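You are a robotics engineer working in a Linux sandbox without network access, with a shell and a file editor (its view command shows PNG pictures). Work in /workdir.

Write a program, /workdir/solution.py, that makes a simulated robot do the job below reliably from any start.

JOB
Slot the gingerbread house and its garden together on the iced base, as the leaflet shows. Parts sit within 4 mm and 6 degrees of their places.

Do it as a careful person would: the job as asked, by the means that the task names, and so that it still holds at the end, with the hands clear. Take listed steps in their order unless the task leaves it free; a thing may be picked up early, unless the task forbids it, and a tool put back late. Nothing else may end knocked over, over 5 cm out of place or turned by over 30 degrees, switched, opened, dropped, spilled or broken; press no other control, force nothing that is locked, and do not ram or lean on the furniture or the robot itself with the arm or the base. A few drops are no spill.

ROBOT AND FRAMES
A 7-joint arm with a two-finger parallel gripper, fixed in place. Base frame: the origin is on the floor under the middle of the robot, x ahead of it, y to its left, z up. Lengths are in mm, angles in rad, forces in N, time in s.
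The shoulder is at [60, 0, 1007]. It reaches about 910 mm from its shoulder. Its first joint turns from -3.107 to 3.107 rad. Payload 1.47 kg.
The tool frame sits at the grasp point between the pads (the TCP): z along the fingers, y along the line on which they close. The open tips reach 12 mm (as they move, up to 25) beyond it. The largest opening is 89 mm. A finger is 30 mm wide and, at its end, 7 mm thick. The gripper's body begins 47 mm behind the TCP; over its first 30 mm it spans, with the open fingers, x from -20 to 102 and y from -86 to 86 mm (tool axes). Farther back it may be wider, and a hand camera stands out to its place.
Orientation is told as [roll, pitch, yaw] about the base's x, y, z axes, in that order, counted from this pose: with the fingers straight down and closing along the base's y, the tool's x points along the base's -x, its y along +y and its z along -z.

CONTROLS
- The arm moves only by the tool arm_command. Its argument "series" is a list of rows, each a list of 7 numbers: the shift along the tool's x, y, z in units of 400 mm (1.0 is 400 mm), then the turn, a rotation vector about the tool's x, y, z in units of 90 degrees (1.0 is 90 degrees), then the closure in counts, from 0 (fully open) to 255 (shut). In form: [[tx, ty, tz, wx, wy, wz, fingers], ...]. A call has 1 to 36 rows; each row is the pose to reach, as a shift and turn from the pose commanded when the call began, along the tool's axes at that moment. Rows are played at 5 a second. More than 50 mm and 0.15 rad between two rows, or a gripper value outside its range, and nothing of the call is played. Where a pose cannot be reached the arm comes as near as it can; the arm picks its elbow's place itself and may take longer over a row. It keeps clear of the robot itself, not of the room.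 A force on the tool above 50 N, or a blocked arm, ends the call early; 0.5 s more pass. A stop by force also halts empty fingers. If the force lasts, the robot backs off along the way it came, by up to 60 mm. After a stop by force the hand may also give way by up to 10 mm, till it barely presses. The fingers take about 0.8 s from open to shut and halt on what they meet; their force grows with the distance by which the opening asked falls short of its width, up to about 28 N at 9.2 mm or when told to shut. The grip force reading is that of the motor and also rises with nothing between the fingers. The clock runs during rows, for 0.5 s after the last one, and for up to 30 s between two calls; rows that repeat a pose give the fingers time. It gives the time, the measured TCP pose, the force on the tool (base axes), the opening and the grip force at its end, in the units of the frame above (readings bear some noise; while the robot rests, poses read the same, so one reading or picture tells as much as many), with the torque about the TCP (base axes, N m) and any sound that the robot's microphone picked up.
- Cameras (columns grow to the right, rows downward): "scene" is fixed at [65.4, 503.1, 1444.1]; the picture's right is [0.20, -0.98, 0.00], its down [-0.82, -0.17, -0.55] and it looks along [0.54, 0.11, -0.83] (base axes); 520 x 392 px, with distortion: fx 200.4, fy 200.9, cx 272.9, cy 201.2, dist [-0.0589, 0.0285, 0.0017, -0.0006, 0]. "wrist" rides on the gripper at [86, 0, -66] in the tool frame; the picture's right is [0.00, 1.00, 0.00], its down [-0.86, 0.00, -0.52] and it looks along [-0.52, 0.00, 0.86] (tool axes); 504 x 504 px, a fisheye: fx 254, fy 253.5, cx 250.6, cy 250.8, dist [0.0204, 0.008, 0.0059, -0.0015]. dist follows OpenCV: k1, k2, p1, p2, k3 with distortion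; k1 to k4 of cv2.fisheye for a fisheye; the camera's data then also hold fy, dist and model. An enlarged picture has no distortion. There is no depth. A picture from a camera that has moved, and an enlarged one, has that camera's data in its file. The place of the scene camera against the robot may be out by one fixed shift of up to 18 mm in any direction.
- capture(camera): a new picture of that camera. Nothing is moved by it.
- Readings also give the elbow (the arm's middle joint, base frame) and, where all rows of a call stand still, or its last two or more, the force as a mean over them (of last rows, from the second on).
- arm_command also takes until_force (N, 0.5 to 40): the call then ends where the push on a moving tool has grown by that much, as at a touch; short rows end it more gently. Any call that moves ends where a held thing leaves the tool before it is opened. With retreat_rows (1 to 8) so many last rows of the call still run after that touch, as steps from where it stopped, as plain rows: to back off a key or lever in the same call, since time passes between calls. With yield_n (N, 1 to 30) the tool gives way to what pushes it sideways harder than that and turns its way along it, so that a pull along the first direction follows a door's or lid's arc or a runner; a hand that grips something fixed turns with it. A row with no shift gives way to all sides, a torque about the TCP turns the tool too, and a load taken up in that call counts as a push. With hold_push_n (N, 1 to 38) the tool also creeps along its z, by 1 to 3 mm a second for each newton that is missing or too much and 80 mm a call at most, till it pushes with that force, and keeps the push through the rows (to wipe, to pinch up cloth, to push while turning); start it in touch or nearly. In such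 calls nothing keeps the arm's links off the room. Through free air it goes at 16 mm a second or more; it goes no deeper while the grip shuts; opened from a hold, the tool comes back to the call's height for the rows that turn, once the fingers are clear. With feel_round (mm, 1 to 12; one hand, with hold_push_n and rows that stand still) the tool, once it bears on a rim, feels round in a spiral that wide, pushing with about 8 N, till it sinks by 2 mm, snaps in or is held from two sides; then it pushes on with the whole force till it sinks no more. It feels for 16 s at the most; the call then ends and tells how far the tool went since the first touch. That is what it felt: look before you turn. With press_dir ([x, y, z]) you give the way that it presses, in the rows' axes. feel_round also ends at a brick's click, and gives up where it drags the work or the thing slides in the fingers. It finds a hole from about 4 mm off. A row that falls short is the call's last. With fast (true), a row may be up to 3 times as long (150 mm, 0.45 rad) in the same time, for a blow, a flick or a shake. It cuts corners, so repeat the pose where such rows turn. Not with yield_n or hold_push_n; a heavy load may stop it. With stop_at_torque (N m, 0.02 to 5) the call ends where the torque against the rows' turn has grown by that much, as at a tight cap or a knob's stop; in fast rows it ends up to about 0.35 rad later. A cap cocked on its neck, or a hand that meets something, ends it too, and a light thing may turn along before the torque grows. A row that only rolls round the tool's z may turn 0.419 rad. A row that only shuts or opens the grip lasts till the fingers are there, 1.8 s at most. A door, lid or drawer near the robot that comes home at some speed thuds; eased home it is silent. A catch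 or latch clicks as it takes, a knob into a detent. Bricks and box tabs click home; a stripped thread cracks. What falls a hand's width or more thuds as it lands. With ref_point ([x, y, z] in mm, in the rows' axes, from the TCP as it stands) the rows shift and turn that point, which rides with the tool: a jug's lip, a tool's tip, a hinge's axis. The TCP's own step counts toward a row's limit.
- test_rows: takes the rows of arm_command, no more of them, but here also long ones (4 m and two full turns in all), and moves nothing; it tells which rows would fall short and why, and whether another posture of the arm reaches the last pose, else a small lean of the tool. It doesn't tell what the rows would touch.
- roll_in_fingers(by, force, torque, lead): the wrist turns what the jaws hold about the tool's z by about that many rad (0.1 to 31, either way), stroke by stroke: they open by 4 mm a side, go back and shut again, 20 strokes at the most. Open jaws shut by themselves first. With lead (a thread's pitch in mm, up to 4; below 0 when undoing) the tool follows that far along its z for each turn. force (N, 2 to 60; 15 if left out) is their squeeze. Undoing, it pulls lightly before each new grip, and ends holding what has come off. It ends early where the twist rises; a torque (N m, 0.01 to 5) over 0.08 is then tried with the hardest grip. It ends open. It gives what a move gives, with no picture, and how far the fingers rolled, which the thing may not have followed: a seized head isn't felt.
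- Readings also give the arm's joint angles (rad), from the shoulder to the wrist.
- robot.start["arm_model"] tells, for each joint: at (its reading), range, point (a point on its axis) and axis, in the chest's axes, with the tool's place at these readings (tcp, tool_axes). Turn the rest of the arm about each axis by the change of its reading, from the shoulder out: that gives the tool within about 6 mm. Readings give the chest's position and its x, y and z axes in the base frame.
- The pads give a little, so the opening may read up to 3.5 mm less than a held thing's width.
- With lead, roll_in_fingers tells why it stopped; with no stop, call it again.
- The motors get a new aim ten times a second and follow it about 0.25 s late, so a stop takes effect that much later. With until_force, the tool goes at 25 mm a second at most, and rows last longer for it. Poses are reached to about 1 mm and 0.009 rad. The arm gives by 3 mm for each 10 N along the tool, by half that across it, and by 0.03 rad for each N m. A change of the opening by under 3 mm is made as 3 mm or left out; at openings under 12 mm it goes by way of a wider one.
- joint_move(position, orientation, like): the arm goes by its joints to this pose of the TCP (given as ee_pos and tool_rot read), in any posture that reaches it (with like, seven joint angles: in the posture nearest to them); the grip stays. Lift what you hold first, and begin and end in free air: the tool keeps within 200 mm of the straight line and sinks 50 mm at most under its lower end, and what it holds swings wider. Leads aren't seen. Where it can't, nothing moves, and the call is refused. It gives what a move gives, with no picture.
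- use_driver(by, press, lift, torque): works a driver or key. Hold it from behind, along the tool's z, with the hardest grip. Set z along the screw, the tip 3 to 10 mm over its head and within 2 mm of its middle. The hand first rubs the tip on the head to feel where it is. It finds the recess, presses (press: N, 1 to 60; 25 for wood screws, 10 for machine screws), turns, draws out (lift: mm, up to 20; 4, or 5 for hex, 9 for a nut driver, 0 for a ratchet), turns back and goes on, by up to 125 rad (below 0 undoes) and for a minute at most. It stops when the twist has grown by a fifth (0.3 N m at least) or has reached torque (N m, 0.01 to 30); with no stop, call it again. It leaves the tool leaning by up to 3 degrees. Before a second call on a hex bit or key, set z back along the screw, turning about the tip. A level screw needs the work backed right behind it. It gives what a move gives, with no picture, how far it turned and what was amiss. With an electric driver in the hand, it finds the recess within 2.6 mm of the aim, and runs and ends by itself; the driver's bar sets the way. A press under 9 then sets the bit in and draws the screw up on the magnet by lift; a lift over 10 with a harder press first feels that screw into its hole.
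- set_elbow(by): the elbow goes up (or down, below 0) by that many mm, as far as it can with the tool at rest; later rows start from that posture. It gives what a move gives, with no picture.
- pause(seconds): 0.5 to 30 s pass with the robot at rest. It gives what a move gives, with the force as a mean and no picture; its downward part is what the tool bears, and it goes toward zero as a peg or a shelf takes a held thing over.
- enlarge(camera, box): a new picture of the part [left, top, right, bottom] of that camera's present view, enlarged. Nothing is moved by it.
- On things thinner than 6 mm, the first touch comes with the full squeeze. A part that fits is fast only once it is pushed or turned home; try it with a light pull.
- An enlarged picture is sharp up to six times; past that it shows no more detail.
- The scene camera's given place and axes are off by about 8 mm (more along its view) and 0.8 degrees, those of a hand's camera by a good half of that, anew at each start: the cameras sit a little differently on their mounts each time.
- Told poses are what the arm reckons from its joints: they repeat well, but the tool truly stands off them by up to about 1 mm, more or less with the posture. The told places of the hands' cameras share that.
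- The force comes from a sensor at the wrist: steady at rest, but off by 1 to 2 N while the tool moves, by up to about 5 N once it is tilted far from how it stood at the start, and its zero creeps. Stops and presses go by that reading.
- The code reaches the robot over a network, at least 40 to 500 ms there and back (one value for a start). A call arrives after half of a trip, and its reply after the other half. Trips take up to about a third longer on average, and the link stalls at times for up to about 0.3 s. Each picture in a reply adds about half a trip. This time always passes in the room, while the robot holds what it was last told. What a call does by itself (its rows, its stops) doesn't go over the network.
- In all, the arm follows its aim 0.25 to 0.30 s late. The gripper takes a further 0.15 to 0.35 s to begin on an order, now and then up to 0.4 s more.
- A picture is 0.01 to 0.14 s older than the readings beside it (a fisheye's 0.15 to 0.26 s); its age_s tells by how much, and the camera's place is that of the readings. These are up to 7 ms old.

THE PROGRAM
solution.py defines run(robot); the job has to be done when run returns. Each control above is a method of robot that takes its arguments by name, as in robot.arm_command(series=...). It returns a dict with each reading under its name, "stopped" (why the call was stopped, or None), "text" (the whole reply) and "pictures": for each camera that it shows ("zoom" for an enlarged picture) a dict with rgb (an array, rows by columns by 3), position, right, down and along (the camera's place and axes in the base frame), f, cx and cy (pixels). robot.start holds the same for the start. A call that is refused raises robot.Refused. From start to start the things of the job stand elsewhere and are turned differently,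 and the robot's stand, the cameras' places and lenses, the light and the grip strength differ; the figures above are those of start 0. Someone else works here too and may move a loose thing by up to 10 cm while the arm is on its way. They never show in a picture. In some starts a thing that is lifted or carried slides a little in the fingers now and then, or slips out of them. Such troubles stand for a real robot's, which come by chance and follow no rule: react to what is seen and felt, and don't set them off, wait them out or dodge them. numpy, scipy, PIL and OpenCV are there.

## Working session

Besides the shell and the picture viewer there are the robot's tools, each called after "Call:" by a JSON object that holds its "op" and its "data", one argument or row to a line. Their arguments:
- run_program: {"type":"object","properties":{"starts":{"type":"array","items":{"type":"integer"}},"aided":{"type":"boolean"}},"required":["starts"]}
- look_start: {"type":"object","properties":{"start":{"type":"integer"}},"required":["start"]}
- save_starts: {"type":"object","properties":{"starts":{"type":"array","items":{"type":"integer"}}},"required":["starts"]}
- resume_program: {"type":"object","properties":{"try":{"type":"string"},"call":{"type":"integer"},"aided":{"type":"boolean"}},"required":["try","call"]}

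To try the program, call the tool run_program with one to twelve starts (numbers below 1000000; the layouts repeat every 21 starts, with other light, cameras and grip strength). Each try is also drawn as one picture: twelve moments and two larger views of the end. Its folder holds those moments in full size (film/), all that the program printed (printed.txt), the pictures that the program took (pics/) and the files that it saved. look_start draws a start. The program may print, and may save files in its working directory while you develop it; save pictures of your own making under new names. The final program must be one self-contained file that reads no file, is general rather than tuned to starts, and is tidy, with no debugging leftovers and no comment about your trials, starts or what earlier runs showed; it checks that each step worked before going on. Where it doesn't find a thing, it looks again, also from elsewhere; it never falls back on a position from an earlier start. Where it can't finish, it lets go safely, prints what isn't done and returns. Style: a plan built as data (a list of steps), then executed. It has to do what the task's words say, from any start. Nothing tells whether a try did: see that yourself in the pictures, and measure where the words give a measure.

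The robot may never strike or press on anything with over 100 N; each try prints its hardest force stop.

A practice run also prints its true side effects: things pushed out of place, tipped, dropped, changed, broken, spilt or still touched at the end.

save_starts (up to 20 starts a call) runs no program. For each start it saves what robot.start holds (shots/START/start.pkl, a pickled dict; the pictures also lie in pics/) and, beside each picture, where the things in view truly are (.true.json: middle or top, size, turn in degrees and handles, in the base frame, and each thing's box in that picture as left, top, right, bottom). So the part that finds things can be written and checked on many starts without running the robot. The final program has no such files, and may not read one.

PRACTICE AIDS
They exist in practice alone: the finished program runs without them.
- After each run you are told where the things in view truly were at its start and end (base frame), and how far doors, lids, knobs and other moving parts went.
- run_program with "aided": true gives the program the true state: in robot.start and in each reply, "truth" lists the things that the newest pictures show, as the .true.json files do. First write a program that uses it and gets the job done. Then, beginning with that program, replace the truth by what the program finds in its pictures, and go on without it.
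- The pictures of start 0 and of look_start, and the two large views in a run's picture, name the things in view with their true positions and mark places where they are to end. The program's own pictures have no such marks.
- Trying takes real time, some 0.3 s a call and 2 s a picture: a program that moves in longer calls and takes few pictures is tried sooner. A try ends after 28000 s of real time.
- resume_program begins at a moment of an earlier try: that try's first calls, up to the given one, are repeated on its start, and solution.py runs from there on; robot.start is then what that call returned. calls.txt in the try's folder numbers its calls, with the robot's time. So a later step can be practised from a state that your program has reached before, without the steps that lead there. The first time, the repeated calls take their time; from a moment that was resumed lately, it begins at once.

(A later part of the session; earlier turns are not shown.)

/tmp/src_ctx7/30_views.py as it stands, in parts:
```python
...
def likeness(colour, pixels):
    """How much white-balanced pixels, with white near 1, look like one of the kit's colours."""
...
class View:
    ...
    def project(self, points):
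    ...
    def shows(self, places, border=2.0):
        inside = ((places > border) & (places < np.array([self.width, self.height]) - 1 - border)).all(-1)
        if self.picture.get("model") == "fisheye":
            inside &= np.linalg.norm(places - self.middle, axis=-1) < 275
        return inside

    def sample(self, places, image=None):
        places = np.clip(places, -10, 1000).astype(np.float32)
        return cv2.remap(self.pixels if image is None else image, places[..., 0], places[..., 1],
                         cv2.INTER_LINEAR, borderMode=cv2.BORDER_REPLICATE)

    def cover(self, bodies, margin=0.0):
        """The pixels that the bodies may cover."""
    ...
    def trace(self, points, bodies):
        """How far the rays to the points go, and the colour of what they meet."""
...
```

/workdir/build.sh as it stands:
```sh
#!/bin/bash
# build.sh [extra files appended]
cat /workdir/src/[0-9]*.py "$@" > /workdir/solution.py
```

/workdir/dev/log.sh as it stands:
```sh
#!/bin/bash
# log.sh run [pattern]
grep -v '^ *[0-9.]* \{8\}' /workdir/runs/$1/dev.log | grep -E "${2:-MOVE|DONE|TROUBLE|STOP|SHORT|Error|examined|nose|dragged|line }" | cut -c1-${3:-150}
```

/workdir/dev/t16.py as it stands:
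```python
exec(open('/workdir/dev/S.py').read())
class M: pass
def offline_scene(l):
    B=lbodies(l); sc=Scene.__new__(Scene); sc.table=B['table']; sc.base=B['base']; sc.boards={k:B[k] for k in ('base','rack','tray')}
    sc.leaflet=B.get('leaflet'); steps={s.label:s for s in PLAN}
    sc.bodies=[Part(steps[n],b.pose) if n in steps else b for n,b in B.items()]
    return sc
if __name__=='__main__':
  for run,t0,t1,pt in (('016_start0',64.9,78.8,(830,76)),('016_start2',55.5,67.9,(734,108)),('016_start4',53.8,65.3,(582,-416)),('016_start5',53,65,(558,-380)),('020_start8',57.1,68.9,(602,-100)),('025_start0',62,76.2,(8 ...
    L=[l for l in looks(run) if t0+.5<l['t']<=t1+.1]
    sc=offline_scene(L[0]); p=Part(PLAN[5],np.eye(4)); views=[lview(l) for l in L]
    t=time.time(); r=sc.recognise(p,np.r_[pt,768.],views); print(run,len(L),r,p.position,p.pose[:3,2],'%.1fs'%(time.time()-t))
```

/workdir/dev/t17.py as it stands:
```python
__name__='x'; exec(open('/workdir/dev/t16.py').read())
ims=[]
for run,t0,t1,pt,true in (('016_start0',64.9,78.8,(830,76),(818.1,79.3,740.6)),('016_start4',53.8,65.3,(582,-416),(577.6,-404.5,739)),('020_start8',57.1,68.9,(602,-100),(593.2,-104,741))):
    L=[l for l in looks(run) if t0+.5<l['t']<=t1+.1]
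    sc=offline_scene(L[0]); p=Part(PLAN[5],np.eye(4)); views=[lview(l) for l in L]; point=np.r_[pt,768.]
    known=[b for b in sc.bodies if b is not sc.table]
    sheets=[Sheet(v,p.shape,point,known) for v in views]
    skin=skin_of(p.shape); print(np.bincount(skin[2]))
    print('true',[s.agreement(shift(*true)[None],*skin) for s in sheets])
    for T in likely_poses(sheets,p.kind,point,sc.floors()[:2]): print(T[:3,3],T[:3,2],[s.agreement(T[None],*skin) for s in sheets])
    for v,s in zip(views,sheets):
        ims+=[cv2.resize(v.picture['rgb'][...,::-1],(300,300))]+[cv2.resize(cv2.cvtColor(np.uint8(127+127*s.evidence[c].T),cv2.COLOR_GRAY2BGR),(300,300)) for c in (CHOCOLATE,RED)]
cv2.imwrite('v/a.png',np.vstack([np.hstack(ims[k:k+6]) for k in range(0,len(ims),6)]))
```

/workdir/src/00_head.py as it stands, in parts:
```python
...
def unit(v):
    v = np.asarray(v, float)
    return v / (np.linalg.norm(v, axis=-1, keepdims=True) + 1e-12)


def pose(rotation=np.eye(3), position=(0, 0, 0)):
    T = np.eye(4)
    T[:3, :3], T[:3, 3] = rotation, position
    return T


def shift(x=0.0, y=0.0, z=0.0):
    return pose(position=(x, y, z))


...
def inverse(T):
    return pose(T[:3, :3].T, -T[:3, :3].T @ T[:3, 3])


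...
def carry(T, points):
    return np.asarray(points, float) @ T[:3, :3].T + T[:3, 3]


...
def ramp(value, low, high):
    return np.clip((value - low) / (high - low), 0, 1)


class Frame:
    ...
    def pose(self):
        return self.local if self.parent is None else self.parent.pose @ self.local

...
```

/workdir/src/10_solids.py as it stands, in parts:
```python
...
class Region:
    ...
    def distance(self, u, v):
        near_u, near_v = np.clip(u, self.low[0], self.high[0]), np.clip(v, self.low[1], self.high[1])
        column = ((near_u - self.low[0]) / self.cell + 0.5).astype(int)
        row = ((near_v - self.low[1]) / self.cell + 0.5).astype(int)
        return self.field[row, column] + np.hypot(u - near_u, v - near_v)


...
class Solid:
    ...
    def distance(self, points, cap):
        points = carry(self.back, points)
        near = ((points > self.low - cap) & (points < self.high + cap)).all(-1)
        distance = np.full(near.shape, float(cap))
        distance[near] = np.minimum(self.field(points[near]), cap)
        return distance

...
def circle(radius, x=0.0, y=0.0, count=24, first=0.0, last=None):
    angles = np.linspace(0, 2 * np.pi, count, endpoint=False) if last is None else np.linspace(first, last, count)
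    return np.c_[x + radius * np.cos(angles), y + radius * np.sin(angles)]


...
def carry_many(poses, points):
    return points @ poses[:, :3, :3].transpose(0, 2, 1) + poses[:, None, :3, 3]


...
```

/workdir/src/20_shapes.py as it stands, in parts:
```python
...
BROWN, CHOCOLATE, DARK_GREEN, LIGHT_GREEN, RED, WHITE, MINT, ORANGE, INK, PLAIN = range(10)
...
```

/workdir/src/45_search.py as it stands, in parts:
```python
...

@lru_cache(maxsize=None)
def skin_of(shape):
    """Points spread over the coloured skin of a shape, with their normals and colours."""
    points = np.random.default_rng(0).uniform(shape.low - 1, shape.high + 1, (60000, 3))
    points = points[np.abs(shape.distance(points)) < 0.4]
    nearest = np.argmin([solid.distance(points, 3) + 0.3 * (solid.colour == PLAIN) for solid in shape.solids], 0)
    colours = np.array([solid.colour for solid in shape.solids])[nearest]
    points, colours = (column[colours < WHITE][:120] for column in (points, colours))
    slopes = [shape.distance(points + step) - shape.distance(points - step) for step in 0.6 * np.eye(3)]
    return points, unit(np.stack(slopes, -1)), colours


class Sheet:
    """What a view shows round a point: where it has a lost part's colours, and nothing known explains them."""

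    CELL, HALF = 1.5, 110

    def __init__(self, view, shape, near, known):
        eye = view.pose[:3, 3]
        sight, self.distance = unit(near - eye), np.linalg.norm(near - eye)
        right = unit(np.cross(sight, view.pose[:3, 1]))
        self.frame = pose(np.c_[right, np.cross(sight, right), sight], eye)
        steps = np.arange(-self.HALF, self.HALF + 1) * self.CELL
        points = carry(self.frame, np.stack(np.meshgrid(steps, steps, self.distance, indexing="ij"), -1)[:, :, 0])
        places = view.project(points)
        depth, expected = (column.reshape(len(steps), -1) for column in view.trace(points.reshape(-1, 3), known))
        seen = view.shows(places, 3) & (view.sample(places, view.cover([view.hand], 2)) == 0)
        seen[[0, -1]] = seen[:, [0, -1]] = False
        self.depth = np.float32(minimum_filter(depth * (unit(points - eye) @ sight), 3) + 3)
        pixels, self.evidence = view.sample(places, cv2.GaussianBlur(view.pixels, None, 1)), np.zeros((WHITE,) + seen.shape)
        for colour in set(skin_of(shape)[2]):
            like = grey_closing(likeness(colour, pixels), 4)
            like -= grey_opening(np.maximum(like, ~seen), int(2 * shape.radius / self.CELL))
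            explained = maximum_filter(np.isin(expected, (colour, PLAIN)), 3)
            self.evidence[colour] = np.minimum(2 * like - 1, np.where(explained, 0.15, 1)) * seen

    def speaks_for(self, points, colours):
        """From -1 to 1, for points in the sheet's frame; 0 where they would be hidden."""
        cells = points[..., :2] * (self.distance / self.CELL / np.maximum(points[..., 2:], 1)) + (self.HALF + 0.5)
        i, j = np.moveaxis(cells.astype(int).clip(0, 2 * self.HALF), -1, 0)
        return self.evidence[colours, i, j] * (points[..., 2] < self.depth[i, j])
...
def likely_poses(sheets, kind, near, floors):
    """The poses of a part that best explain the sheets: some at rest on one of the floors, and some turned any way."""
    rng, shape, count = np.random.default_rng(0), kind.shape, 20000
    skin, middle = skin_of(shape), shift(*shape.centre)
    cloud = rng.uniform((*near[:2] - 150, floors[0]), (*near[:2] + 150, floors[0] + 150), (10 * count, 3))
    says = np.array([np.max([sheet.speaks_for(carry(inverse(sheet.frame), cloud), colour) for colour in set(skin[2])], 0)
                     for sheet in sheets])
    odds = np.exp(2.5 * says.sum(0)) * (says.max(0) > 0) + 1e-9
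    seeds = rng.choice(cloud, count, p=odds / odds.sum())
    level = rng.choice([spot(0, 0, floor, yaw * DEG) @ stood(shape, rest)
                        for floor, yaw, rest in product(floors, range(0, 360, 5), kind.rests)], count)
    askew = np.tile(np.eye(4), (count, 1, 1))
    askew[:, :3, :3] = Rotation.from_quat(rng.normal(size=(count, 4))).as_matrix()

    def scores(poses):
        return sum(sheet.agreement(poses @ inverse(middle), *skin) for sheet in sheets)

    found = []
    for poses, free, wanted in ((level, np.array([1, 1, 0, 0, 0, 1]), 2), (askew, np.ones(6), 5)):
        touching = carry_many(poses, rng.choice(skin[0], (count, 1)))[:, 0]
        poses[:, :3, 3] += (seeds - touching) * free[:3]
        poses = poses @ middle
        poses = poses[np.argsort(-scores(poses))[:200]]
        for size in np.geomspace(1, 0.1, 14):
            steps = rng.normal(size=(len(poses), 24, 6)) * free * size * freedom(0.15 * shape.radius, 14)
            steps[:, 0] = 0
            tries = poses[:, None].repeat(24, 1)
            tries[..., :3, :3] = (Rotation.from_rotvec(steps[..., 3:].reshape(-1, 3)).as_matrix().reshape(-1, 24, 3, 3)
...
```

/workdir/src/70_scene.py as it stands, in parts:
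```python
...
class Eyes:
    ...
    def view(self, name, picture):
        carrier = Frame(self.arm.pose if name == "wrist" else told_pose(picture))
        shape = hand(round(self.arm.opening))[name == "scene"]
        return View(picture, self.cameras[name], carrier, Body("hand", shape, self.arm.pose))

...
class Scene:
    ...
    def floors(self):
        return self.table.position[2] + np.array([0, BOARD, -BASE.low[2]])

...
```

```bash
cd /workdir && python3 - <<'EOF'
import sys
sys.path.insert(0,'/workdir/dev'); from ed import sub
s=open('src/45_search.py').read()
a=s.index("@lru_cache(maxsize=None)\ndef skin_of"); b=s.index("    level = rng.choice(")
s=s[:a]+'''@lru_cache(maxsize=None)
def skin_of(shape):
    """Points spread over the skin of a shape, with their normals and colours."""
    points = np.random.default_rng(0).uniform(shape.low - 1, shape.high + 1, (60000, 3))
    points = points[np.abs(shape.distance(points)) < 0.4][:160]
    nearest = np.argmin([solid.distance(points, 3) + 0.3 * (solid.colour == PLAIN) for solid in shape.solids], 0)
    colours = np.array([solid.colour for solid in shape.solids])[nearest]
    slopes = [shape.distance(points + step) - shape.distance(points - step) for step in 0.6 * np.eye(3)]
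    return np.float32(points), np.float32(unit(np.stack(slopes, -1))), np.minimum(colours, WHITE)


class Sheet:
    """What a view shows round a point: a lost part's colours, where nothing known explains them, and borders."""

    CELL, HALF = 1.5, 110

    def __init__(self, view, shape, near, known):
        eye = view.pose[:3, 3]
        sight, self.distance = unit(near - eye), np.linalg.norm(near - eye)
        right = unit(np.cross(sight, view.pose[:3, 1]))
        self.frame, self.shape = pose(np.c_[right, np.cross(sight, right), sight], eye), shape
        steps = np.arange(-self.HALF, self.HALF + 1) * self.CELL
        points = carry(self.frame, np.stack(np.meshgrid(steps, steps, self.distance, indexing="ij"), -1)[:, :, 0])
        places = view.project(points)
        depth, expected = (column.reshape(len(steps), -1) for column in view.trace(points.reshape(-1, 3), known))
        seen = view.shows(places, 6) & (view.sample(places, view.cover([view.hand], 2)) == 0)
        seen[[0, -1]] = seen[:, [0, -1]] = False
        self.depth = np.float32(minimum_filter(depth * (unit(points - eye) @ sight), 3) + 3)
        pixels = view.sample(places, cv2.GaussianBlur(view.pixels, None, 1))
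        self.evidence = np.zeros((WHITE + 1,) + seen.shape, np.float32)
        for colour in set(skin_of(shape)[2]) - {WHITE}:
            like = grey_closing(likeness(colour, pixels), 4)
            like -= grey_opening(np.maximum(like, ~seen), int(2 * shape.radius / self.CELL))
            explained = maximum_filter(np.isin(expected, (colour, PLAIN)), 3)
            self.evidence[colour] = np.clip(2 * like - 1, shape.gloss - 1, np.where(explained, 0.15, 1)) * seen
        slopes = np.array(np.gradient(np.log(pixels + 0.1), axis=(0, 1)))
        strength = np.sqrt((slopes ** 2).sum((0, 3))) + 1e-6
        square = np.linalg.norm(np.tensordot(circle(1, count=16)[:8], slopes, 1), axis=3) / strength
        borders = np.float32(ramp(strength, 0.03, 0.3) * square ** 6 * seen)
        self.borders = borders - uniform_filter(borders, (1, 9, 9))

    def cells(self, points):
        """Where points in the sheet's frame are seen, and whether they are in the open."""
        cells = points[..., :2] * (self.distance / self.CELL / np.maximum(points[..., 2:], 1)) + (self.HALF + 0.5)
        i, j = np.moveaxis(cells.astype(int).clip(0, 2 * self.HALF), -1, 0)
        return i, j, points[..., 2] < self.depth[i, j]

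    def speaks_for(self, points):
        i, j, clear = self.cells(carry(inverse(self.frame), points))
        return self.evidence[list(set(skin_of(self.shape)[2]) - {WHITE})].max(0)[i, j] * clear

    def agreement(self, poses):
        """How well the part, at each of the poses, shows its colours and has borders along its outline."""
        points, normals, colours = skin_of(self.shape)
        poses = np.float32(inverse(self.frame) @ poses)
        points, normals = carry_many(poses, points), normals @ poses[:, :3, :3].transpose(0, 2, 1)
        facing = -(normals @ np.float32(unit(points[:, 0]))[..., None])[..., 0]
        sectors = np.round(np.arctan2(normals[..., 1], normals[..., 0]) * (8 / np.pi)).astype(int) % 8
        i, j, clear = self.cells(points)
        return (clear * (self.evidence[colours, i, j] * np.maximum(facing, 0)
                         + 2 * self.borders[sectors, i, j] * np.maximum(1 - 3 * np.abs(facing), 0))).mean(1)


def likely_poses(sheets, kind, near, floors):
    """The poses of a part that best explain the sheets: some at rest on one of the floors, and some turned any way."""
    rng, shape, count = np.random.default_rng(0), kind.shape, 20000
    middle = shift(*shape.centre)
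    cloud = rng.uniform((*near[:2] - 150, floors[0]), (*near[:2] + 150, floors[0] + 150), (10 * count, 3))
    says = np.array([sheet.speaks_for(cloud) for sheet in sheets])
    coloured = np.exp(2.5 * says.sum(0)) * (says.max(0) > 0) + 1e-9
    close = np.exp(-np.sum((cloud - near) ** 2, 1) / 25 ** 2)
    seeds = rng.choice(cloud, count, p=0.75 * coloured / coloured.sum() + 0.25 * close / close.sum())
'''+s[b:]
s=s.replace("sheet.agreement(poses @ inverse(middle), *skin)","sheet.agreement(poses @ inverse(middle))").replace("rng.choice(skin[0], (count, 1))","rng.choice(skin_of(shape)[0], (count, 1))")
open('src/45_search.py','w').write(s)
t=open('dev/t17.py').read().replace(",*skin)",")"); open('dev/t17.py','w').write(t)
EOF
python3 dev/t17.py; python3 dev/t16.py
```

```text
[  0  40   0   0  15 105]
true [array([0.11], dtype=float32), array([0.02], dtype=float32)]
[818.16  79.15 741.14] [0. 0. 1.] [array([0.13], dtype=float32), array([0.1], dtype=float32)]
[875.39  86.08 781.45] [-0.99 -0.07 -0.14] [array([0.07], dtype=float32), array([0.08], dtype=float32)]
[837.59  75.24 752.5 ] [-0.51  0.1   0.85] [array([0.19], dtype=float32), array([0.07], dtype=float32)]
[844.98  77.86 746.72] [-0.52  0.02  0.85] [array([0.21], dtype=float32), array([0.03], dtype=float32)]
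[818.56  81.83 742.18] [ 0.01 -0.13  0.99] [array([0.15], dtype=float32), array([0.09], dtype=float32)]
[817.66  84.71 740.88] [ 0.05 -0.32  0.94] [array([0.13], dtype=float32), array([0.11], dtype=float32)]
[831.56  79.94 751.1 ] [-0.33 -0.01  0.94] [array([0.19], dtype=float32), array([0.04], dtype=float32)]
[  0  40   0   0  15 105]
true [array([0.11], dtype=float32), array([0.], dtype=float32)]
016_start0 2 True [818.36  79.23 740.57] [0.01 0.   1.  ] 6.2s
016_start2 2 True [750.99  92.83 756.87] [ 0.78 -0.61 -0.13] 6.6sTraceback (most recent call last):
  File "/workdir/dev/t17.py", line 10, in <module>
    for T in likely_poses(sheets,p.kind,point,sc.floors()[:2]): print(T[:3,3],T[:3,2],[s.agreement(T[None]) for s in sheets])
             ~~~~~~~~~~~~^^^^^^^^^^^^^^^^^^^^^^^^^^^^^^^^^^^^^
  File "/workdir/src/45_search.py", line 163, in likely_poses
    seeds = rng.choice(cloud, count, p=0.75 * coloured / coloured.sum() + 0.25 * close / close.sum())
  File "numpy/random/_generator.pyx", line 894, in numpy.random._generator.Generator.choice
ValueError: Probabilities do not sum to 1. See Notes section of docstring for more information.
Traceback (most recent call last):
  File "/workdir/dev/t16.py", line 12, in <module>
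    t=time.time(); r=sc.recognise(p,np.r_[pt,768.],views); print(run,len(L),r,p.position,p.pose[:3,2],'%.1fs'%(time.time()-t))
                     ~~~~~~~~~~~~^^^^^^^^^^^^^^^^^^^^^^^^
  File "/workdir/src/70_scene.py", line 433, in recognise
    first = best(map(tried, likely_poses(sheets, part.kind, point, self.floors()[:2])))
                            ~~~~~~~~~~~~^^^^^^^^^^^^^^^^^^^^^^^^^^^^^^^^^^^^^^^^^^^^^
  File "/workdir/src/45_search.py", line 163, in likely_poses
    seeds = rng.choice(cloud, count, p=0.75 * coloured / coloured.sum() + 0.25 * close / close.sum())
  File "numpy/random/_generator.pyx", line 894, in numpy.random._generator.Generator.choice
ValueError: Probabilities do not sum to 1. See Notes section of docstring for more information.
```

```bash
cd /workdir && python3 - <<'EOF'
import sys
sys.path.insert(0,'/workdir/dev'); from ed import sub
sub('45_search.py',"says = np.array([sheet.speaks_for(cloud) for sheet in sheets])","says = np.array([sheet.speaks_for(cloud) for sheet in sheets], float)")
sub('45_search.py',"np.array([1, 1, 0, 0, 0, 1]), 2)","np.array([1, 1, 0, 0, 0, 1]), 4)")
EOF
python3 dev/t17.py | sed 's/, dtype=float32//g'; python3 dev/t16.py
```

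```text
[  0  40   0   0  15 105]
true [array([0.11]), array([0.02])]
[818.16  79.15 741.14] [0. 0. 1.] [array([0.13]), array([0.1])]
[875.39  86.08 781.45] [-0.99 -0.07 -0.14] [array([0.07]), array([0.08])]
[795.01  59.2  761.45] [ 0.9   0.4  -0.14] [array([0.07]), array([0.07])]
[804.09  56.77 761.45] [ 0.86  0.49 -0.14] [array([0.1]), array([0.04])]
[837.59  75.24 752.5 ] [-0.51  0.1   0.85] [array([0.19]), array([0.07])]
[844.98  77.86 746.72] [-0.52  0.02  0.85] [array([0.21]), array([0.03])]
[818.56  81.83 742.18] [ 0.01 -0.13  0.99] [array([0.15]), array([0.09])]
[817.66  84.71 740.88] [ 0.05 -0.32  0.94] [array([0.13]), array([0.11])]
[831.56  79.94 751.1 ] [-0.33 -0.01  0.94] [array([0.19]), array([0.04])]
[  0  40   0   0  15 105]
true [array([0.11]), array([0.])]
[ 578.79 -402.61  741.5 ] [0. 0. 1.] [array([0.2]), array([0.08])]
[ 580.8 -399.8  761.5] [0. 0. 1.] [array([0.13]), array([0.12])]
[ 577.63 -405.24  761.5 ] [0. 0. 1.] [array([0.17]), array([0.08])]
[ 550.33 -421.98  761.82] [ 0.76  0.64 -0.14] [array([0.09]), array([0.1])]
[ 578.26 -405.51  792.12] [ 0.08  0.25 -0.96] [array([0.2]), array([0.15])]
[ 575.97 -415.17  799.04] [ 0.12  0.45 -0.88] [array([0.24]), array([0.11])]
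[ 578.86 -404.34  783.38] [ 0.09  0.26 -0.96] [array([0.21]), array([0.11])]
[ 572.75 -412.52  778.37] [ 0.27  0.5  -0.82] [array([0.18]), array([0.13])]
[ 572.09 -415.88  787.63] [ 0.3   0.48 -0.82] [array([0.2]), array([0.09])]
[  0  40   0   0  15 105]
true [array([0.07]), array([0.05])]
[ 591.81 -103.55  741.34] [0. 0. 1.] [array([0.14]), array([0.09])]
[ 594.86 -105.71  761.34] [0. 0. 1.] [array([0.16]), array([0.04])]
[ 537.33 -113.31  781.65] [ 0.98  0.13 -0.14] [array([0.06]), array([0.05])]
[577.19 -80.28 781.65] [ 0.57 -0.81 -0.14] [array([0.07]), array([0.04])]
[ 602.42 -110.03  801.04] [-0.34  0.22 -0.92] [array([0.2]), array([0.06])]
[586.13 -98.76 750.31] [ 0.19 -0.14  0.97] [array([0.17]), array([0.08])]
[584.62 -99.27 744.04] [ 0.23 -0.1   0.97] [array([0.16]), array([0.04])]
[ 601.72 -118.14  829.75] [-0.22  0.32 -0.92] [array([0.15]), array([0.05])]
[490.17 -40.39 717.64] [-0.75 -0.59  0.3 ] [array([0.2]), array([-0.02])]
016_start0 2 True [818.36  79.23 740.57] [0.01 0.   1.  ] 7.2s
016_start2 2 True [750.99  92.83 756.87] [ 0.78 -0.61 -0.13] 6.8s
016_start4 2 True [ 577.68 -404.07  743.71] [0.01 0.   1.  ] 6.7s
016_start5 2 True [ 553.79 -371.6   740.66] [0.   0.01 1.  ] 6.1s
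020_start8 2 True [ 593.44 -104.25  741.22] [-0. -0.  1.] 7.1s
025_start0 2 True [817.83  79.64 740.48] [ 0.02 -0.    1.  ] 7.0s
```

```bash
cd /workdir && ./build.sh dev/hooks.py && python3 -c "import solution" && rm -f dev.log
```

```text
(no output)
```

Call:
{"op": "run_program", "data": {
  "starts": [8,4],
  "aided": true
}}

```text
start 8: the program ran to its end; ended at 2480 s after 1374 calls; force stops 0; side effects: none; picture: runs/026_start8/film.png
truly, at the start (base frame, mm): iced house base middle [530.0, 199.0, 750.0], turned -53.0 degrees; gingerbread side wall middle [385.0, 606.0, 780.0], turned -57.0 degrees; gingerbread gable middle [435.0, 639.0, 803.0], turned -57.0 degrees; dark tree half middle [316.0, 602.0, 782.0], turned -57.0 degrees; light tree half middle [389.0, 489.0, 787.0], turned -57.0 degrees; gingerbread fence middle [284.0, 540.0, 767.0], turned -57.0 degrees; gingerbread roof panel middle [752.0, 79.0, 772.0], turned -45.0 degrees; candy cane middle [657.0, 15.0, 782.0], turned -45.0 degrees; gingerbread side wall middle [457.0, 495.0, 780.0], turned -57.0 degrees; gingerbread gable middle [507.0, 528.0, 803.0], turned -57.0 degrees; dark tree half middle [352.0, 546.0, 782.0], turned -57.0 degrees; light tree half middle [425.0, 434.0, 787.0], turned -57.0 degrees; gingerbread fence middle [356.0, 430.0, 767.0], turned -57.0 degrees; gingerbread roof panel middle [843.0, -11.0, 772.0], turned -45.0 degrees; candy cane middle [699.0, -28.0, 782.0], turned -45.0 degrees; chocolate door middle [274.0, 455.0, 773.0], turned -57.0 degrees
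truly, at the end (base frame, mm): iced house base middle [529.0, 198.0, 750.0], turned -54.0 degrees; gingerbread side wall middle [587.0, 186.0, 783.0], turned 36.0 degrees; gingerbread gable middle [528.0, 199.0, 806.0], turned -54.0 degrees; dark tree half middle [560.0, 95.0, 785.0], turned 126.0 degrees; light tree half middle [441.0, 260.0, 790.0], turned 36.0 degrees; gingerbread fence middle [284.0, 540.0, 767.0], turned -57.0 degrees; gingerbread roof panel middle [535.0, 258.0, 840.0], turned -54.0 degrees; candy cane middle [657.0, 15.0, 782.0], turned -45.0 degrees; gingerbread gable middle [593.0, 246.0, 806.0], turned 126.0 degrees; dark tree half middle [440.0, 261.0, 785.0], turned -54.0 degrees; light tree half middle [559.0, 95.0, 790.0], turned 36.0 degrees; gingerbread fence middle [356.0, 430.0, 767.0], turned -57.0 degrees; gingerbread roof panel middle [586.0, 187.0, 840.0], turned -54.0 degrees; candy cane middle [699.0, -28.0, 782.0], turned -45.0 degrees; chocolate door middle [519.0, 192.0, 776.0], turned -54.0 degrees; sugar snowman middle [519.0, 330.0, 781.0], turned -51.0 degrees
Stopped: the left candy cane can't be put in its place.
Not in place: door, left dark tree half, left candy cane, right candy cane, left fence, right fence.

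start 4: the program ran to its end; ended at 2438 s after 1189 calls; force stops 0; side effects: none; picture: runs/026_start4/film.png
truly, at the start (base frame, mm): iced house base middle [526.0, 57.0, 750.0], turned -92.0 degrees; gingerbread side wall middle [665.0, 431.0, 780.0], turned -92.0 degrees; gingerbread gable middle [725.0, 430.0, 803.0], turned -92.0 degrees; dark tree half middle [606.0, 467.0, 782.0], turned -92.0 degrees; light tree half middle [603.0, 333.0, 787.0], turned -92.0 degrees; gingerbread fence middle [545.0, 434.0, 767.0], turned -92.0 degrees; gingerbread roof panel middle [588.0, -176.0, 772.0], turned -90.0 degrees; candy cane middle [475.0, -154.0, 782.0], turned -90.0 degrees; gingerbread side wall middle [662.0, 299.0, 780.0], turned -92.0 degrees; gingerbread gable middle [722.0, 298.0, 803.0], turned -92.0 degrees; dark tree half middle [605.0, 401.0, 782.0], turned -92.0 degrees; light tree half middle [601.0, 267.0, 787.0], turned -92.0 degrees; gingerbread fence middle [542.0, 303.0, 767.0], turned -92.0 degrees; gingerbread roof panel middle [588.0, -304.0, 772.0], turned -90.0 degrees; candy cane middle [475.0, -214.0, 782.0], turned -90.0 degrees; chocolate door middle [489.0, 370.0, 773.0], turned -92.0 degrees
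truly, at the end (base frame, mm): iced house base middle [526.0, 57.0, 750.0], turned -92.0 degrees; gingerbread side wall middle [564.0, 10.0, 783.0], turned -1.0 degrees; gingerbread gable middle [526.0, 57.0, 806.0], turned -92.0 degrees; dark tree half middle [488.0, -44.0, 785.0], turned -92.0 degrees; light tree half middle [494.0, 159.0, 790.0], turned -2.0 degrees; gingerbread fence middle [525.0, 425.0, 767.0], turned -99.0 degrees; gingerbread roof panel middle [567.0, 99.0, 840.0], turned 88.0 degrees; candy cane middle [475.0, -154.0, 782.0], turned -90.0 degrees; gingerbread side wall middle [567.0, 100.0, 783.0], turned -1.0 degrees; gingerbread gable middle [606.0, 54.0, 806.0], turned 88.0 degrees; dark tree half middle [494.0, 160.0, 785.0], turned 87.0 degrees; light tree half middle [488.0, -45.0, 790.0], turned -2.0 degrees; gingerbread fence middle [503.0, 294.0, 767.0], turned -99.0 degrees; gingerbread roof panel middle [565.0, 12.0, 840.0], turned 88.0 degrees; candy cane middle [475.0, -214.0, 782.0], turned -90.0 degrees; chocolate door middle [513.0, 56.0, 776.0], turned 88.0 degrees
Stopped: the left candy cane can't be put in its place.
Not in place: left candy cane, right candy cane, left fence, right fence.
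```

```bash
cd /workdir; dev/log.sh 026_start8 "MOVE|DONE|TROUBLE|SHORT|Error|examined|RECOG|line " | head -90; echo; dev/log.sh 026_start4 "MOVE|DONE|TROUBLE|SHORT|Error|examined|RECOG|line " | head -90
```

```text
  75.5   RECOGNISE True [602. -96. 768.] [ 593.6 -104.2  769.3] [-0.01  0.02  1.  ] 
  95.2   examined True [ 390.3 -203.9  -12.2   -0.     0.1 -150.9] 
  95.2 MOVE left side wall
 151.7   examined True [-0.6  0.1 -0.  -0.2  0.1 -0.3] TRUE [-0.5 -0.1  0.5] yaw -0.2 tilt 0
 151.7 DONE left side wall [-0.61  0.14 -0.02 -0.24  0.09 -0.27]
 151.7 MOVE right side wall
 199.1   examined True [ 0.6 -0.6 -0.2 -0.2 -0.2  0. ] TRUE [-0.4  0.1  0.7] yaw -0.5 tilt 0
 199.1 DONE right side wall [ 0.56 -0.61 -0.22 -0.22 -0.19  0.01]
 199.1 MOVE door
 259.9   examined True [ 0.6  0.2 -0.2  0.3 -1.7  0.6] TRUE [-0.9  0.3  1.2] yaw 0.0 tilt 0
 259.9 DONE door [ 0.61  0.24 -0.19  0.28 -1.69  0.56]
 259.9 MOVE back gable
 318.5   examined True [-0.3  0.9 -0.4  0.5 -0.2 -0.1] TRUE [ 0.2 -0.3  0.7] yaw -0.4 tilt 0
 318.5 DONE back gable [-0.27  0.89 -0.41  0.49 -0.22 -0.11]
 318.5 MOVE front gable
 371.5   examined True [ 0.6  1.7 -0.1  0.6 -0.3 -0.5] TRUE [-0.5 -0.5  0.4] yaw 0.0 tilt 0
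 371.5 DONE front gable [ 0.63  1.68 -0.11  0.57 -0.33 -0.54]
 371.5 MOVE snowman
 421.8   examined True [-0.3 -0.   1.4  0.5  0.2 -1.9] 
 421.8 DONE snowman [-0.27 -0.02  1.37  0.5   0.25 -1.89]
 421.8 MOVE left roof panel
 443.8 TROUBLE the arm didn't get through
 461.8   RECOGNISE True [656. 190. 768.] [712.2 134.5 772.3] [-0.01  0.    1.  ] TRUE [-0.5  0.2  0.7] yaw -0.0 tilt 1
 484.0   examined True [ 105.5   67.2 -179.6    2.    40.     5.6] TRUE [-0.1 -1.2  0.5] yaw -0.1 tilt 1
 529.1   examined True [-0.2  0.2 -0.5  0.2  0.   0.2] TRUE [0.4 0.4 0.9] yaw 0.2 tilt 40
 529.1 DONE left roof panel [-0.16  0.24 -0.49  0.21  0.02  0.24]
 529.1 MOVE right roof panel
 545.0 TROUBLE the right roof panel didn't come up
 700.2   examined True [ 2.8  0.2  4.6  3.7  8.4 -7.9] TRUE [ 1.2 -1.3  1.3] yaw -1.1 tilt 48
 710.1   examined True [ 4.2 -1.   4.7  4.6 11.2 -4.8] TRUE [-0.1 -0.5  1.8] yaw -5.6 tilt 48
 909.3   examined True [-0.5 -1.4 -1.6  0.5  0.2  0.2] TRUE [-1.   1.1  0.9] yaw 0.2 tilt 40
 909.3 DONE right roof panel [-0.51 -1.4  -1.58  0.49  0.18  0.22]
 909.3 MOVE chimney
 946.4   examined True [-0.5  1.4 -0.9 -0.2  0.  -0.1] 
 946.4 DONE chimney [-0.51  1.4  -0.86 -0.18  0.04 -0.14]
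 946.4 MOVE left dark tree half
 989.1   examined True [ 0.6 -0.1 -0.6  0.  -1.4  0.4] TRUE [-1.  -0.2  1.1] yaw -0.8 tilt 0
 989.1 DONE left dark tree half [ 0.6  -0.08 -0.57  0.04 -1.44  0.4 ]
 989.1 MOVE right dark tree half
1039.8   examined True [ 0.3  1.2 -0.1  0.9 -1.   1.2] TRUE [-0.6 -0.6  0.6] yaw -1.6 tilt 0
1039.8 DONE right dark tree half [ 0.31  1.17 -0.1   0.93 -1.02  1.16]
1039.8 MOVE left light tree half
1122.2   SHORT [-0.19  0.25  3.84  0.07 -0.22 -0.08] [ 0.46  0.16  0.13  2.35 -0.03  0.64 -0.04] turn about the tool's z of: [3.142, -3.142] chest pos
1159.9   SHORT [-1.71  0.01  3.75  0.12 -0.07 -0.19] [ 0.45  0.19  0.13  2.33 -0.04  0.66 -0.04] turn about the tool's z of: [3.142, -3.142] chest pos
1162.0   SHORT [ 1.34  1.26 -2.69 -0.35  0.31  0.24] [ 0.46  0.17  0.13  2.33 -0.04  0.67 -0.01] ut the tool's z of: [3.142, -3.142] chest position: [
1195.7   examined True [ 0.   0.  -0.3  0.1  0.4 -0. ] TRUE [0.  0.1 0.8] yaw 0.0 tilt 0
1195.7 DONE left light tree half [ 0.    0.   -0.28  0.1   0.39 -0.02]
1195.7 MOVE right light tree half
1286.1   SHORT [-0.03 -0.84  3.64 -0.04 -0.14 -0.13] [ 0.12  0.3   0.05  2.16 -0.03  0.68 -0.46] bout the tool's z of: [4.189, -3.316] chest position:
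1350.6   examined True [-0.5  1.1 -0.7  0.3  0.5 -0.6] TRUE [-0.4 -0.1  1.1] yaw 0.6 tilt 0
1350.6 DONE right light tree half [-0.55  1.07 -0.65  0.32  0.46 -0.56]
1350.6 MOVE left candy cane
1361.5 TROUBLE the left candy cane isn't where it was
1458.2 TROUBLE the tray isn't to be seen
1473.2 TROUBLE the left candy cane isn't where it was
1570.7 TROUBLE the tray isn't to be seen
1570.7 TROUBLE no grip suits the left candy cane
1676.2 TROUBLE the tray isn't to be seen
1691.3 TROUBLE the left candy cane isn't where it was
1792.0 TROUBLE the tray isn't to be seen
1807.9 TROUBLE the left candy cane isn't where it was
1907.5 TROUBLE the tray isn't to be seen
1922.9 TROUBLE the left candy cane isn't where it was
2026.1 TROUBLE the tray isn't to be seen
2041.0 TROUBLE the left candy cane isn't where it was
2140.8 TROUBLE the tray isn't to be seen
2155.3 TROUBLE the left candy cane isn't where it was
2191.0   SHORT [-1.48  0.53  2.58 -0.32  0.31 -0.14] [ 0.28 -0.19  0.54  2.19  0.51  0.85  0.88] llow a turn about the tool's z of: [2.269, -4.014] ch
2254.5 TROUBLE the tray isn't to be seen
2270.1 TROUBLE the left candy cane isn't where it was
2367.8 TROUBLE the tray isn't to be seen
2377.0 TROUBLE the left candy cane isn't where it was
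2473.3 TROUBLE the tray isn't to be seen
2473.3 TROUBLE the left candy cane can't be put in its place

  77.5   RECOGNISE True [ 582. -420.  768.] [ 577.6 -404.7  769.5] [-0. -0.  1.] 
  97.5   examined True [572.1  -3.  -12.4   0.1   0.  150.6] 
 132.3 MOVE left side wall
 175.9   examined True [ 0.8  0.3  0.1  0.1 -0.1 -0.3] TRUE [-0.2 -0.   0.1] yaw 0.1 tilt 0
 175.9 DONE left side wall [ 0.85  0.29  0.08  0.06 -0.07 -0.26]
 175.9 MOVE right side wall
 227.6   examined True [ 0.2 -0.5  0.1 -0.1 -0.1 -0.1] TRUE [ 0.4 -0.6  0. ] yaw 0.0 tilt 0
 227.6 DONE right side wall [ 0.21 -0.49  0.12 -0.1  -0.08 -0.12]
 227.6 MOVE door
 273.5   examined True [-0.2  0.  -0.  -0.4 -0.9 -0.1] TRUE [-0.8  1.  -0.3] yaw -0.1 tilt 0
 273.5 DONE door [-0.2   0.04 -0.04 -0.4  -0.91 -0.15]
 273.5 MOVE back gable
 342.2   examined True [ 0.7 -0.6 -0.3 -0.2  0.1 -0.1] TRUE [-0.4 -0.8  0.3] yaw -0.0 tilt 0
 342.2 DONE back gable [ 0.65 -0.65 -0.3  -0.24  0.07 -0.09]
 342.2 MOVE front gable
 394.9   examined True [ 0.7 -0.1  0.1  0.1 -0.2  0.6] TRUE [ 0.6 -0.7 -0.1] yaw -0.8 tilt 0
 394.9 DONE front gable [ 0.7  -0.1   0.07  0.11 -0.16  0.6 ]
 394.9 MOVE snowman
 447.5   examined True [-0.6 -0.   1.3  0.6  0.4 -8.9] 
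 457.5   examined True [-0.6  0.1  1.3  0.6  0.4 -7.3] 
 495.9   examined True [ 0.4  0.5  1.4  1.1  0.3 -2.2] 
 495.9 DONE snowman [ 0.36  0.52  1.39  1.11  0.27 -2.18]
 495.9 MOVE left roof panel
 552.8   examined True [-0.4  0.  -1.1 -0.2  0.3 -0. ] TRUE [-0.8 -0.1  0.3] yaw -0.1 tilt 40
 552.8 DONE left roof panel [-0.38  0.03 -1.05 -0.2   0.29 -0.05]
 552.8 MOVE right roof panel
 609.2   examined True [ 0.5 -0.2  0.5 -0.2 -5.4  0.9] TRUE [ 0.3 -0.4  0. ] yaw -1.5 tilt 40
 615.8   examined True [ 0.6 -0.5  0.5 -0.3 -2.9 -0.1] TRUE [-0.4 -0.2  0. ] yaw -0.0 tilt 40
 615.8 DONE right roof panel [ 0.62 -0.47  0.52 -0.26 -2.85 -0.12]
 615.8 MOVE chimney
 652.0   examined True [ 1.   2.   0.9  0.2 -0.1 -0.3] 
 652.0 DONE chimney [ 0.95  1.97  0.88  0.23 -0.11 -0.32]
 652.0 MOVE left dark tree half
 675.2 TROUBLE the arm didn't get through
 692.0   RECOGNISE False [549. 271. 768.] [549.4 270.9 876.4] [-0. -0.  1.] 
 729.9   RECOGNISE False [ 338. -552.  768.] [549.4 270.9 876.4] [-0. -0.  1.] 
 750.1   RECOGNISE False [ 714. -580.  768.] [549.4 270.9 876.4] [-0. -0.  1.] 
 772.2   RECOGNISE False [ 714. -680.  768.] [549.4 270.9 876.4] [-0. -0.  1.] 
 793.8   RECOGNISE False [ 406. -568.  768.] [549.4 270.9 876.4] [-0. -0.  1.] 
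 830.4   RECOGNISE False [579. 350. 768.] [549.4 270.9 876.4] [-0. -0.  1.] 
 855.5   RECOGNISE False [526.  58. 768.] [549.4 270.9 876.4] [-0. -0.  1.] 
 882.8   RECOGNISE False [ 519. -240.  768.] [549.4 270.9 876.4] [-0. -0.  1.] 
 923.7   RECOGNISE False [314. 836. 768.] [549.4 270.9 876.4] [-0. -0.  1.] 
 948.5   RECOGNISE False [330. 684. 768.] [549.4 270.9 876.4] [-0. -0.  1.] 
 983.5   RECOGNISE False [ 334. -556.  768.] [549.4 270.9 876.4] [-0. -0.  1.] 
1003.3   RECOGNISE False [ 402. -560.  768.] [549.4 270.9 876.4] [-0. -0.  1.] 
1036.4   RECOGNISE False [579. 350. 768.] [549.4 270.9 876.4] [-0. -0.  1.] 
1062.2   RECOGNISE False [526.  58. 768.] [549.4 270.9 876.4] [-0. -0.  1.] 
1089.0   RECOGNISE False [ 519. -240.  768.] [549.4 270.9 876.4] [-0. -0.  1.] 
1120.9   SHORT [ 2.32 -1.94 -0.5  -0.21  0.04 -0.11] [ 0.05  0.77  0.57  1.27 -0.33  0.7   2.13] llow a turn about the tool's z of: [1.396, -5.411] ch
1140.0   RECOGNISE False [654. 704. 768.] [549.4 270.9 876.4] [-0. -0.  1.] 
1165.4   RECOGNISE False [314. 688. 768.] [549.4 270.9 876.4] [-0. -0.  1.] 
1198.0   RECOGNISE False [ 310. -732.  768.] [549.4 270.9 876.4] [-0. -0.  1.] 
1198.0 TROUBLE the left dark tree half isn't to be seen
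1228.3   RECOGNISE True [549. 271. 768.] [580.3 388.6 788.2] [-0.28  0.01  0.96] TRUE [-0.8  0.2  0.6] yaw 1.0 tilt 16
1243.7   examined True [221.  -77.7   4.9   1.5  15.8  -4.4] TRUE [-0.2  0.1  0.5] yaw 0.2 tilt 16
1304.3   examined True [-0.5 -0.3 -0.5 -0.  -0.3 -0.2] TRUE [ 0.7 -0.5  0.6] yaw 0.0 tilt 0
1304.3 DONE left dark tree half [-0.46 -0.31 -0.51 -0.02 -0.26 -0.18]
1304.3 MOVE right dark tree half
1311.9   SHORT [ 3.36 -1.58 -1.59  0.4  -0.01  0.13] [ 0.45  0.39  0.2   1.77 -0.11  0.86  1.63] llow a turn about the tool's z of: [1.571, -5.236] ch
1351.1   examined True [ 0.1  0.3 -0.3  0.   0.  -0.4] TRUE [-0.3 -0.1  0.5] yaw 0.3 tilt 0
1351.1 DONE right dark tree half [ 0.14  0.29 -0.3   0.03  0.03 -0.4 ]
1351.1 MOVE left light tree half
1407.3   examined True [ 0.3 -0.2 -0.2 -0.   0.  -0.6] TRUE [-0.1  0.   0.3] yaw 0.4 tilt 1
1407.3 DONE left light tree half [ 0.26 -0.19 -0.2  -0.02  0.04 -0.56]
1407.3 MOVE right light tree half
1459.4   examined True [ 0.3  0.5 -0.   0.5  0.3 -1.6] TRUE [-0.  -0.8  0.2] yaw 1.6 tilt 0
1459.4 DONE right light tree half [ 0.35  0.49 -0.04  0.51  0.27 -1.61]
1459.4 MOVE left candy cane
1470.4 TROUBLE the left candy cane isn't where it was
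1558.8 TROUBLE the tray isn't to be seen
1565.7 TROUBLE the left candy cane isn't where it was
1654.3 TROUBLE the tray isn't to be seen
1661.5 TROUBLE the left candy cane isn't where it was
1750.4 TROUBLE the tray isn't to be seen
1759.1 TROUBLE the left candy cane isn't where it was
1844.9 TROUBLE the tray isn't to be seen
1852.8 TROUBLE the left candy cane isn't where it was
1897.1   SHORT [ 2.8  -1.74 -0.21 -0.14 -0.15  0.11] [-1.06 -0.13  0.66  1.98 -0.03  1.18  0.88] allow a turn about the tool's z of: [2.967, -3.84] ch
1948.9 TROUBLE the tray isn't to be seen
1955.6 TROUBLE the left candy cane isn't where it was
2016.1   SHORT [-2.   -0.31 -2.23  0.23  0.11 -0.13] [ 0.48 -0.5   0.71  2.17  0.71  1.25 -0.56] llow a turn about the tool's z of: [1.222, -2.618] ch
2045.8 TROUBLE the tray isn't to be seen
2054.0 TROUBLE the left candy cane isn't where it was
2141.1 TROUBLE the tray isn't to be seen
2144.4 TROUBLE a pose is out of reach
2234.5 TROUBLE the tray isn't to be seen
2242.6 TROUBLE the left candy cane isn't where it was
2332.4 TROUBLE the tray isn't to be seen
2340.1 TROUBLE the left candy cane isn't where it was
```

```bash
cd /workdir && awk '$1>=1350.6 && $1<1420' runs/026_start8/dev.log | cut -c1-220; awk '$1>=1459.4 && $1<1500' runs/026_start4/dev.log | cut -c1-220
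```

```text
1350.6   fit192 1.0s base 594/0.88 right_roof_panel 58/0.54 right_dark_tree_half 69/0.37 right_light_tree_half 240/0.88
1350.6         right light tree half [-0.55  1.07 -0.65  0.32  0.46 -0.56] 
1350.6         base [ 0.13  0.1  -0.52  0.   -0.02 -0.11] 
1350.6         Frame [-0.01 -0.09  0.22  0.04 -0.01  0.09] 
1350.6   examined True [-0.5  1.1 -0.7  0.3  0.5 -0.6] TRUE [-0.4 -0.1  1.1] yaw 0.6 tilt 0
1350.6 DONE right light tree half [-0.55  1.07 -0.65  0.32  0.46 -0.56]
1350.6 MOVE left candy cane
1350.6   grip (array([12.,  0., 72.]), array([-1. ,  0. ,  0.2]), 'lean 12 10 cost 3.8', 'w', np.float64(8.0), 'to', array([-34., -58.,  -9.])) 3.2s
1356.4   route [0. 0. 0.] [0. 0. 0.] 0.2s
1359.6   fit193 0.4s tray 215/0.85 left_candy_cane 107/0.36 right_candy_cane 112/0.32
1359.6         tray [1.3  1.03 0.   0.   0.   0.04] 
1359.6   measured True TRUE [-1.8  0.   1.9] yaw -0.1 tilt 2
1361.5   fit194 0.3s tray 0/0.00 left_candy_cane 130/0.39 right_candy_cane 177/0.52
1361.5         left candy cane [-0.09  0.01 -0.   -0.04 -0.29 -0.62] 
1361.5         tray [ 0.45 -0.17 -0.   -0.   -0.    0.04] 
1361.5   measured False TRUE [-1.8  0.   1.9] yaw -0.1 tilt 2
1361.5 TROUBLE the left candy cane isn't where it was
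1361.5   route [0. 0. 0.] [0. 0. 0.] 0.1s
1364.3   fit195 0.4s tray 227/0.78 left_candy_cane 59/0.17 right_candy_cane 56/0.17
1364.3         tray [-0.86 -1.35  0.32  0.01  0.16 -0.1 ] 
1364.3   route [0. 0. 0.] [0. 0. 0.] 0.1s
1369.2   fit196 0.4s tray 267/0.90 left_candy_cane 82/0.23 right_candy_cane 88/0.25
1369.2         tray [-0.14  0.32 -0.27 -0.05 -0.15 -0.06] 
1369.2   route [0. 0. 0.] [0. 0. 0.] 0.1s
1375.6   jump True [ 1.07 -0.6   0.02  2.33  0.02  0.99 -0.01]
1378.8   jump True [-0.29 -0.6  -0.    2.33 -0.01  0.98  0.01]
1378.8   vote 3 44 0.34 [582. 244.] 30
1378.8   route [ 0. -0.  0.] [0. 0. 0.] 0.1s
1383.2   fit197 0.3s tray 2/0.01 left_candy_cane 3/0.06
1383.2         tray [-7.6  -7.06  0.14 -0.    0.   -0.61] 
1383.2   route [0. 0. 0.] [0. 0. 0.] 0.1s
1388.1   fit198 0.4s tray 1/0.01 left_candy_cane 8/0.07
1388.1         tray [-1.5  -0.04  0.06 -0.   -0.01  0.1 ] 
1388.1   route [0. 0. 0.] [-0.  0.  0.] 0.1s
1399.4   jump True [ 0.72 -0.61  0.02  2.33  0.02  0.98 -0.01]
1401.1   jump True [ 0.05 -0.61  0.    2.33 -0.    0.98  0.  ]
1404.1   jump True [-0.99 -0.6  -0.    2.33  0.    0.98 -0.  ]
1404.1   vote 4 44 0.32 [598. 240.] 27
1404.1   route [0. 0. 0.] [0. 0. 0.] 0.1s
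1411.5   fit199 0.5s tray 4/0.01 left_candy_cane 9/0.06
1411.5         tray [-13.35  -1.25   1.4   -0.03  -0.02   3.52] 
1413.2   elbow [-0.21  0.49  0.75  1.43 -0.34  1.35  1.48] [-0.12  0.46  0.62  1.43 -0.27  1.34  1.43] 1.7s
1413.2   route [0. 0. 0.] [0. 0. 0.] 0.2s
1417.4   fit200 0.5s tray 4/0.04 left_candy_cane 6/0.03
1417.4         tray [ 1.57  1.41 -1.46  0.03  0.02  0.12] 
1417.4   route [0. 0. 0.] [0. 0. 0.] 0.1s
1459.4   fit365 1.0s base 568/0.92 right_side_wall 36/0.97 door 14/0.39 right_roof_panel 46/0.42 right_dark_tree_half 82/0.46 right_light_tree_half 242/0.93
1459.4         right light tree half [ 0.35  0.49 -0.04  0.51  0.27 -1.61] 
1459.4         base [ 0.52 -0.43 -0.47 -0.    0.02 -0.09] 
1459.4         Frame [-0.05  0.14  0.13 -0.11 -0.04  0.  ] 
1459.4   examined True [ 0.3  0.5 -0.   0.5  0.3 -1.6] TRUE [-0.  -0.8  0.2] yaw 1.6 tilt 0
1459.4 DONE right light tree half [ 0.35  0.49 -0.04  0.51  0.27 -1.61]
1459.4 MOVE left candy cane
1459.4   grip (array([12.,  0., 72.]), array([-1. ,  0. ,  0.2]), 'lean 12 10 cost 3.8', 'w', np.float64(8.0), 'to', array([-34., -58.,  -9.])) 2.9s
1464.8   route [ 0.  0. 35.] [0. 0. 0.] 0.2s
1468.4   fit366 0.4s tray 241/0.97 left_candy_cane 110/0.38 right_candy_cane 122/0.36
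1468.4         tray [ 0.44  0.03  0.    0.02 -0.01  0.04] 
1468.4   measured True TRUE [-0.9  0.3  1.6] yaw 0.2 tilt 2
1470.4   fit367 0.2s tray 0/0.00 left_candy_cane 129/0.39 right_candy_cane 182/0.52
1470.4         left candy cane [-0.07  0.03 -0.    0.05 -0.3   0.02] 
1470.4         tray [ 0.23  0.25 -0.01 -0.01 -0.   -0.01] 
1470.4   measured False TRUE [-0.9  0.3  1.6] yaw 0.2 tilt 2
1470.4 TROUBLE the left candy cane isn't where it was
1470.4   route [0. 0. 0.] [ 0. -0.  0.] 0.1s
1472.9   fit368 0.4s tray 285/0.74 left_candy_cane 103/0.36 right_candy_cane 75/0.26
1472.9         tray [-0.88 -0.62 -1.19  0.03 -0.07 -0.02] 
1472.9   route [0. 0. 0.] [0. 0. 0.] 0.1s
1477.8   fit369 0.4s tray 279/0.99 left_candy_cane 76/0.24 right_candy_cane 90/0.27
1477.8         tray [ 0.09  0.92  1.54 -0.07 -0.03  0.03] 
1479.4   elbow [-0.24  0.56 -0.69  1.5   0.59  1.59 -0.54] [-0.36  0.51 -0.51  1.51  0.51  1.55 -0.48] 1.6s
1479.4   route [0. 0. 0.] [0. 0. 0.] 0.2s
1485.4   jump True [ 0.8  -0.61  0.02  2.33  0.01  0.98 -0.01]
1487.9   jump True [-0.56 -0.61 -0.01  2.33 -0.    0.98  0.  ]
1487.9   vote 3 44 0.36 [586.  44.] 3
1487.9   route [0. 0. 0.] [0. 0. 0.] 0.1s
1491.6   fit370 0.4s tray 3/0.02 left_candy_cane 56/0.21 right_candy_cane 44/0.18
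1491.6         tray [  6.92 -11.32  -0.44   0.    -0.01  -4.34] 
1491.6   route [0. 0. 0.] [0. 0. 0.] 0.1s
1496.6   fit371 0.4s tray 0/0.00 left_candy_cane 4/0.02 right_candy_cane 8/0.02
1496.6         tray [ 5.66 14.84  0.02  0.    0.01  0.43] 
1496.6   route [0. 0. 0.] [0. 0. 0.] 0.2s
```

```bash
cd /workdir && python3 - <<'EOF'
import cv2,numpy as np
ims=[cv2.resize(cv2.imread(f'runs/026_start8/fit{n}.jpg'),None,fx=1.5,fy=1.5) for n in (193,194)]
cv2.imwrite('v/a.png',np.hstack(ims))
EOF
```

```text
(no output)
```

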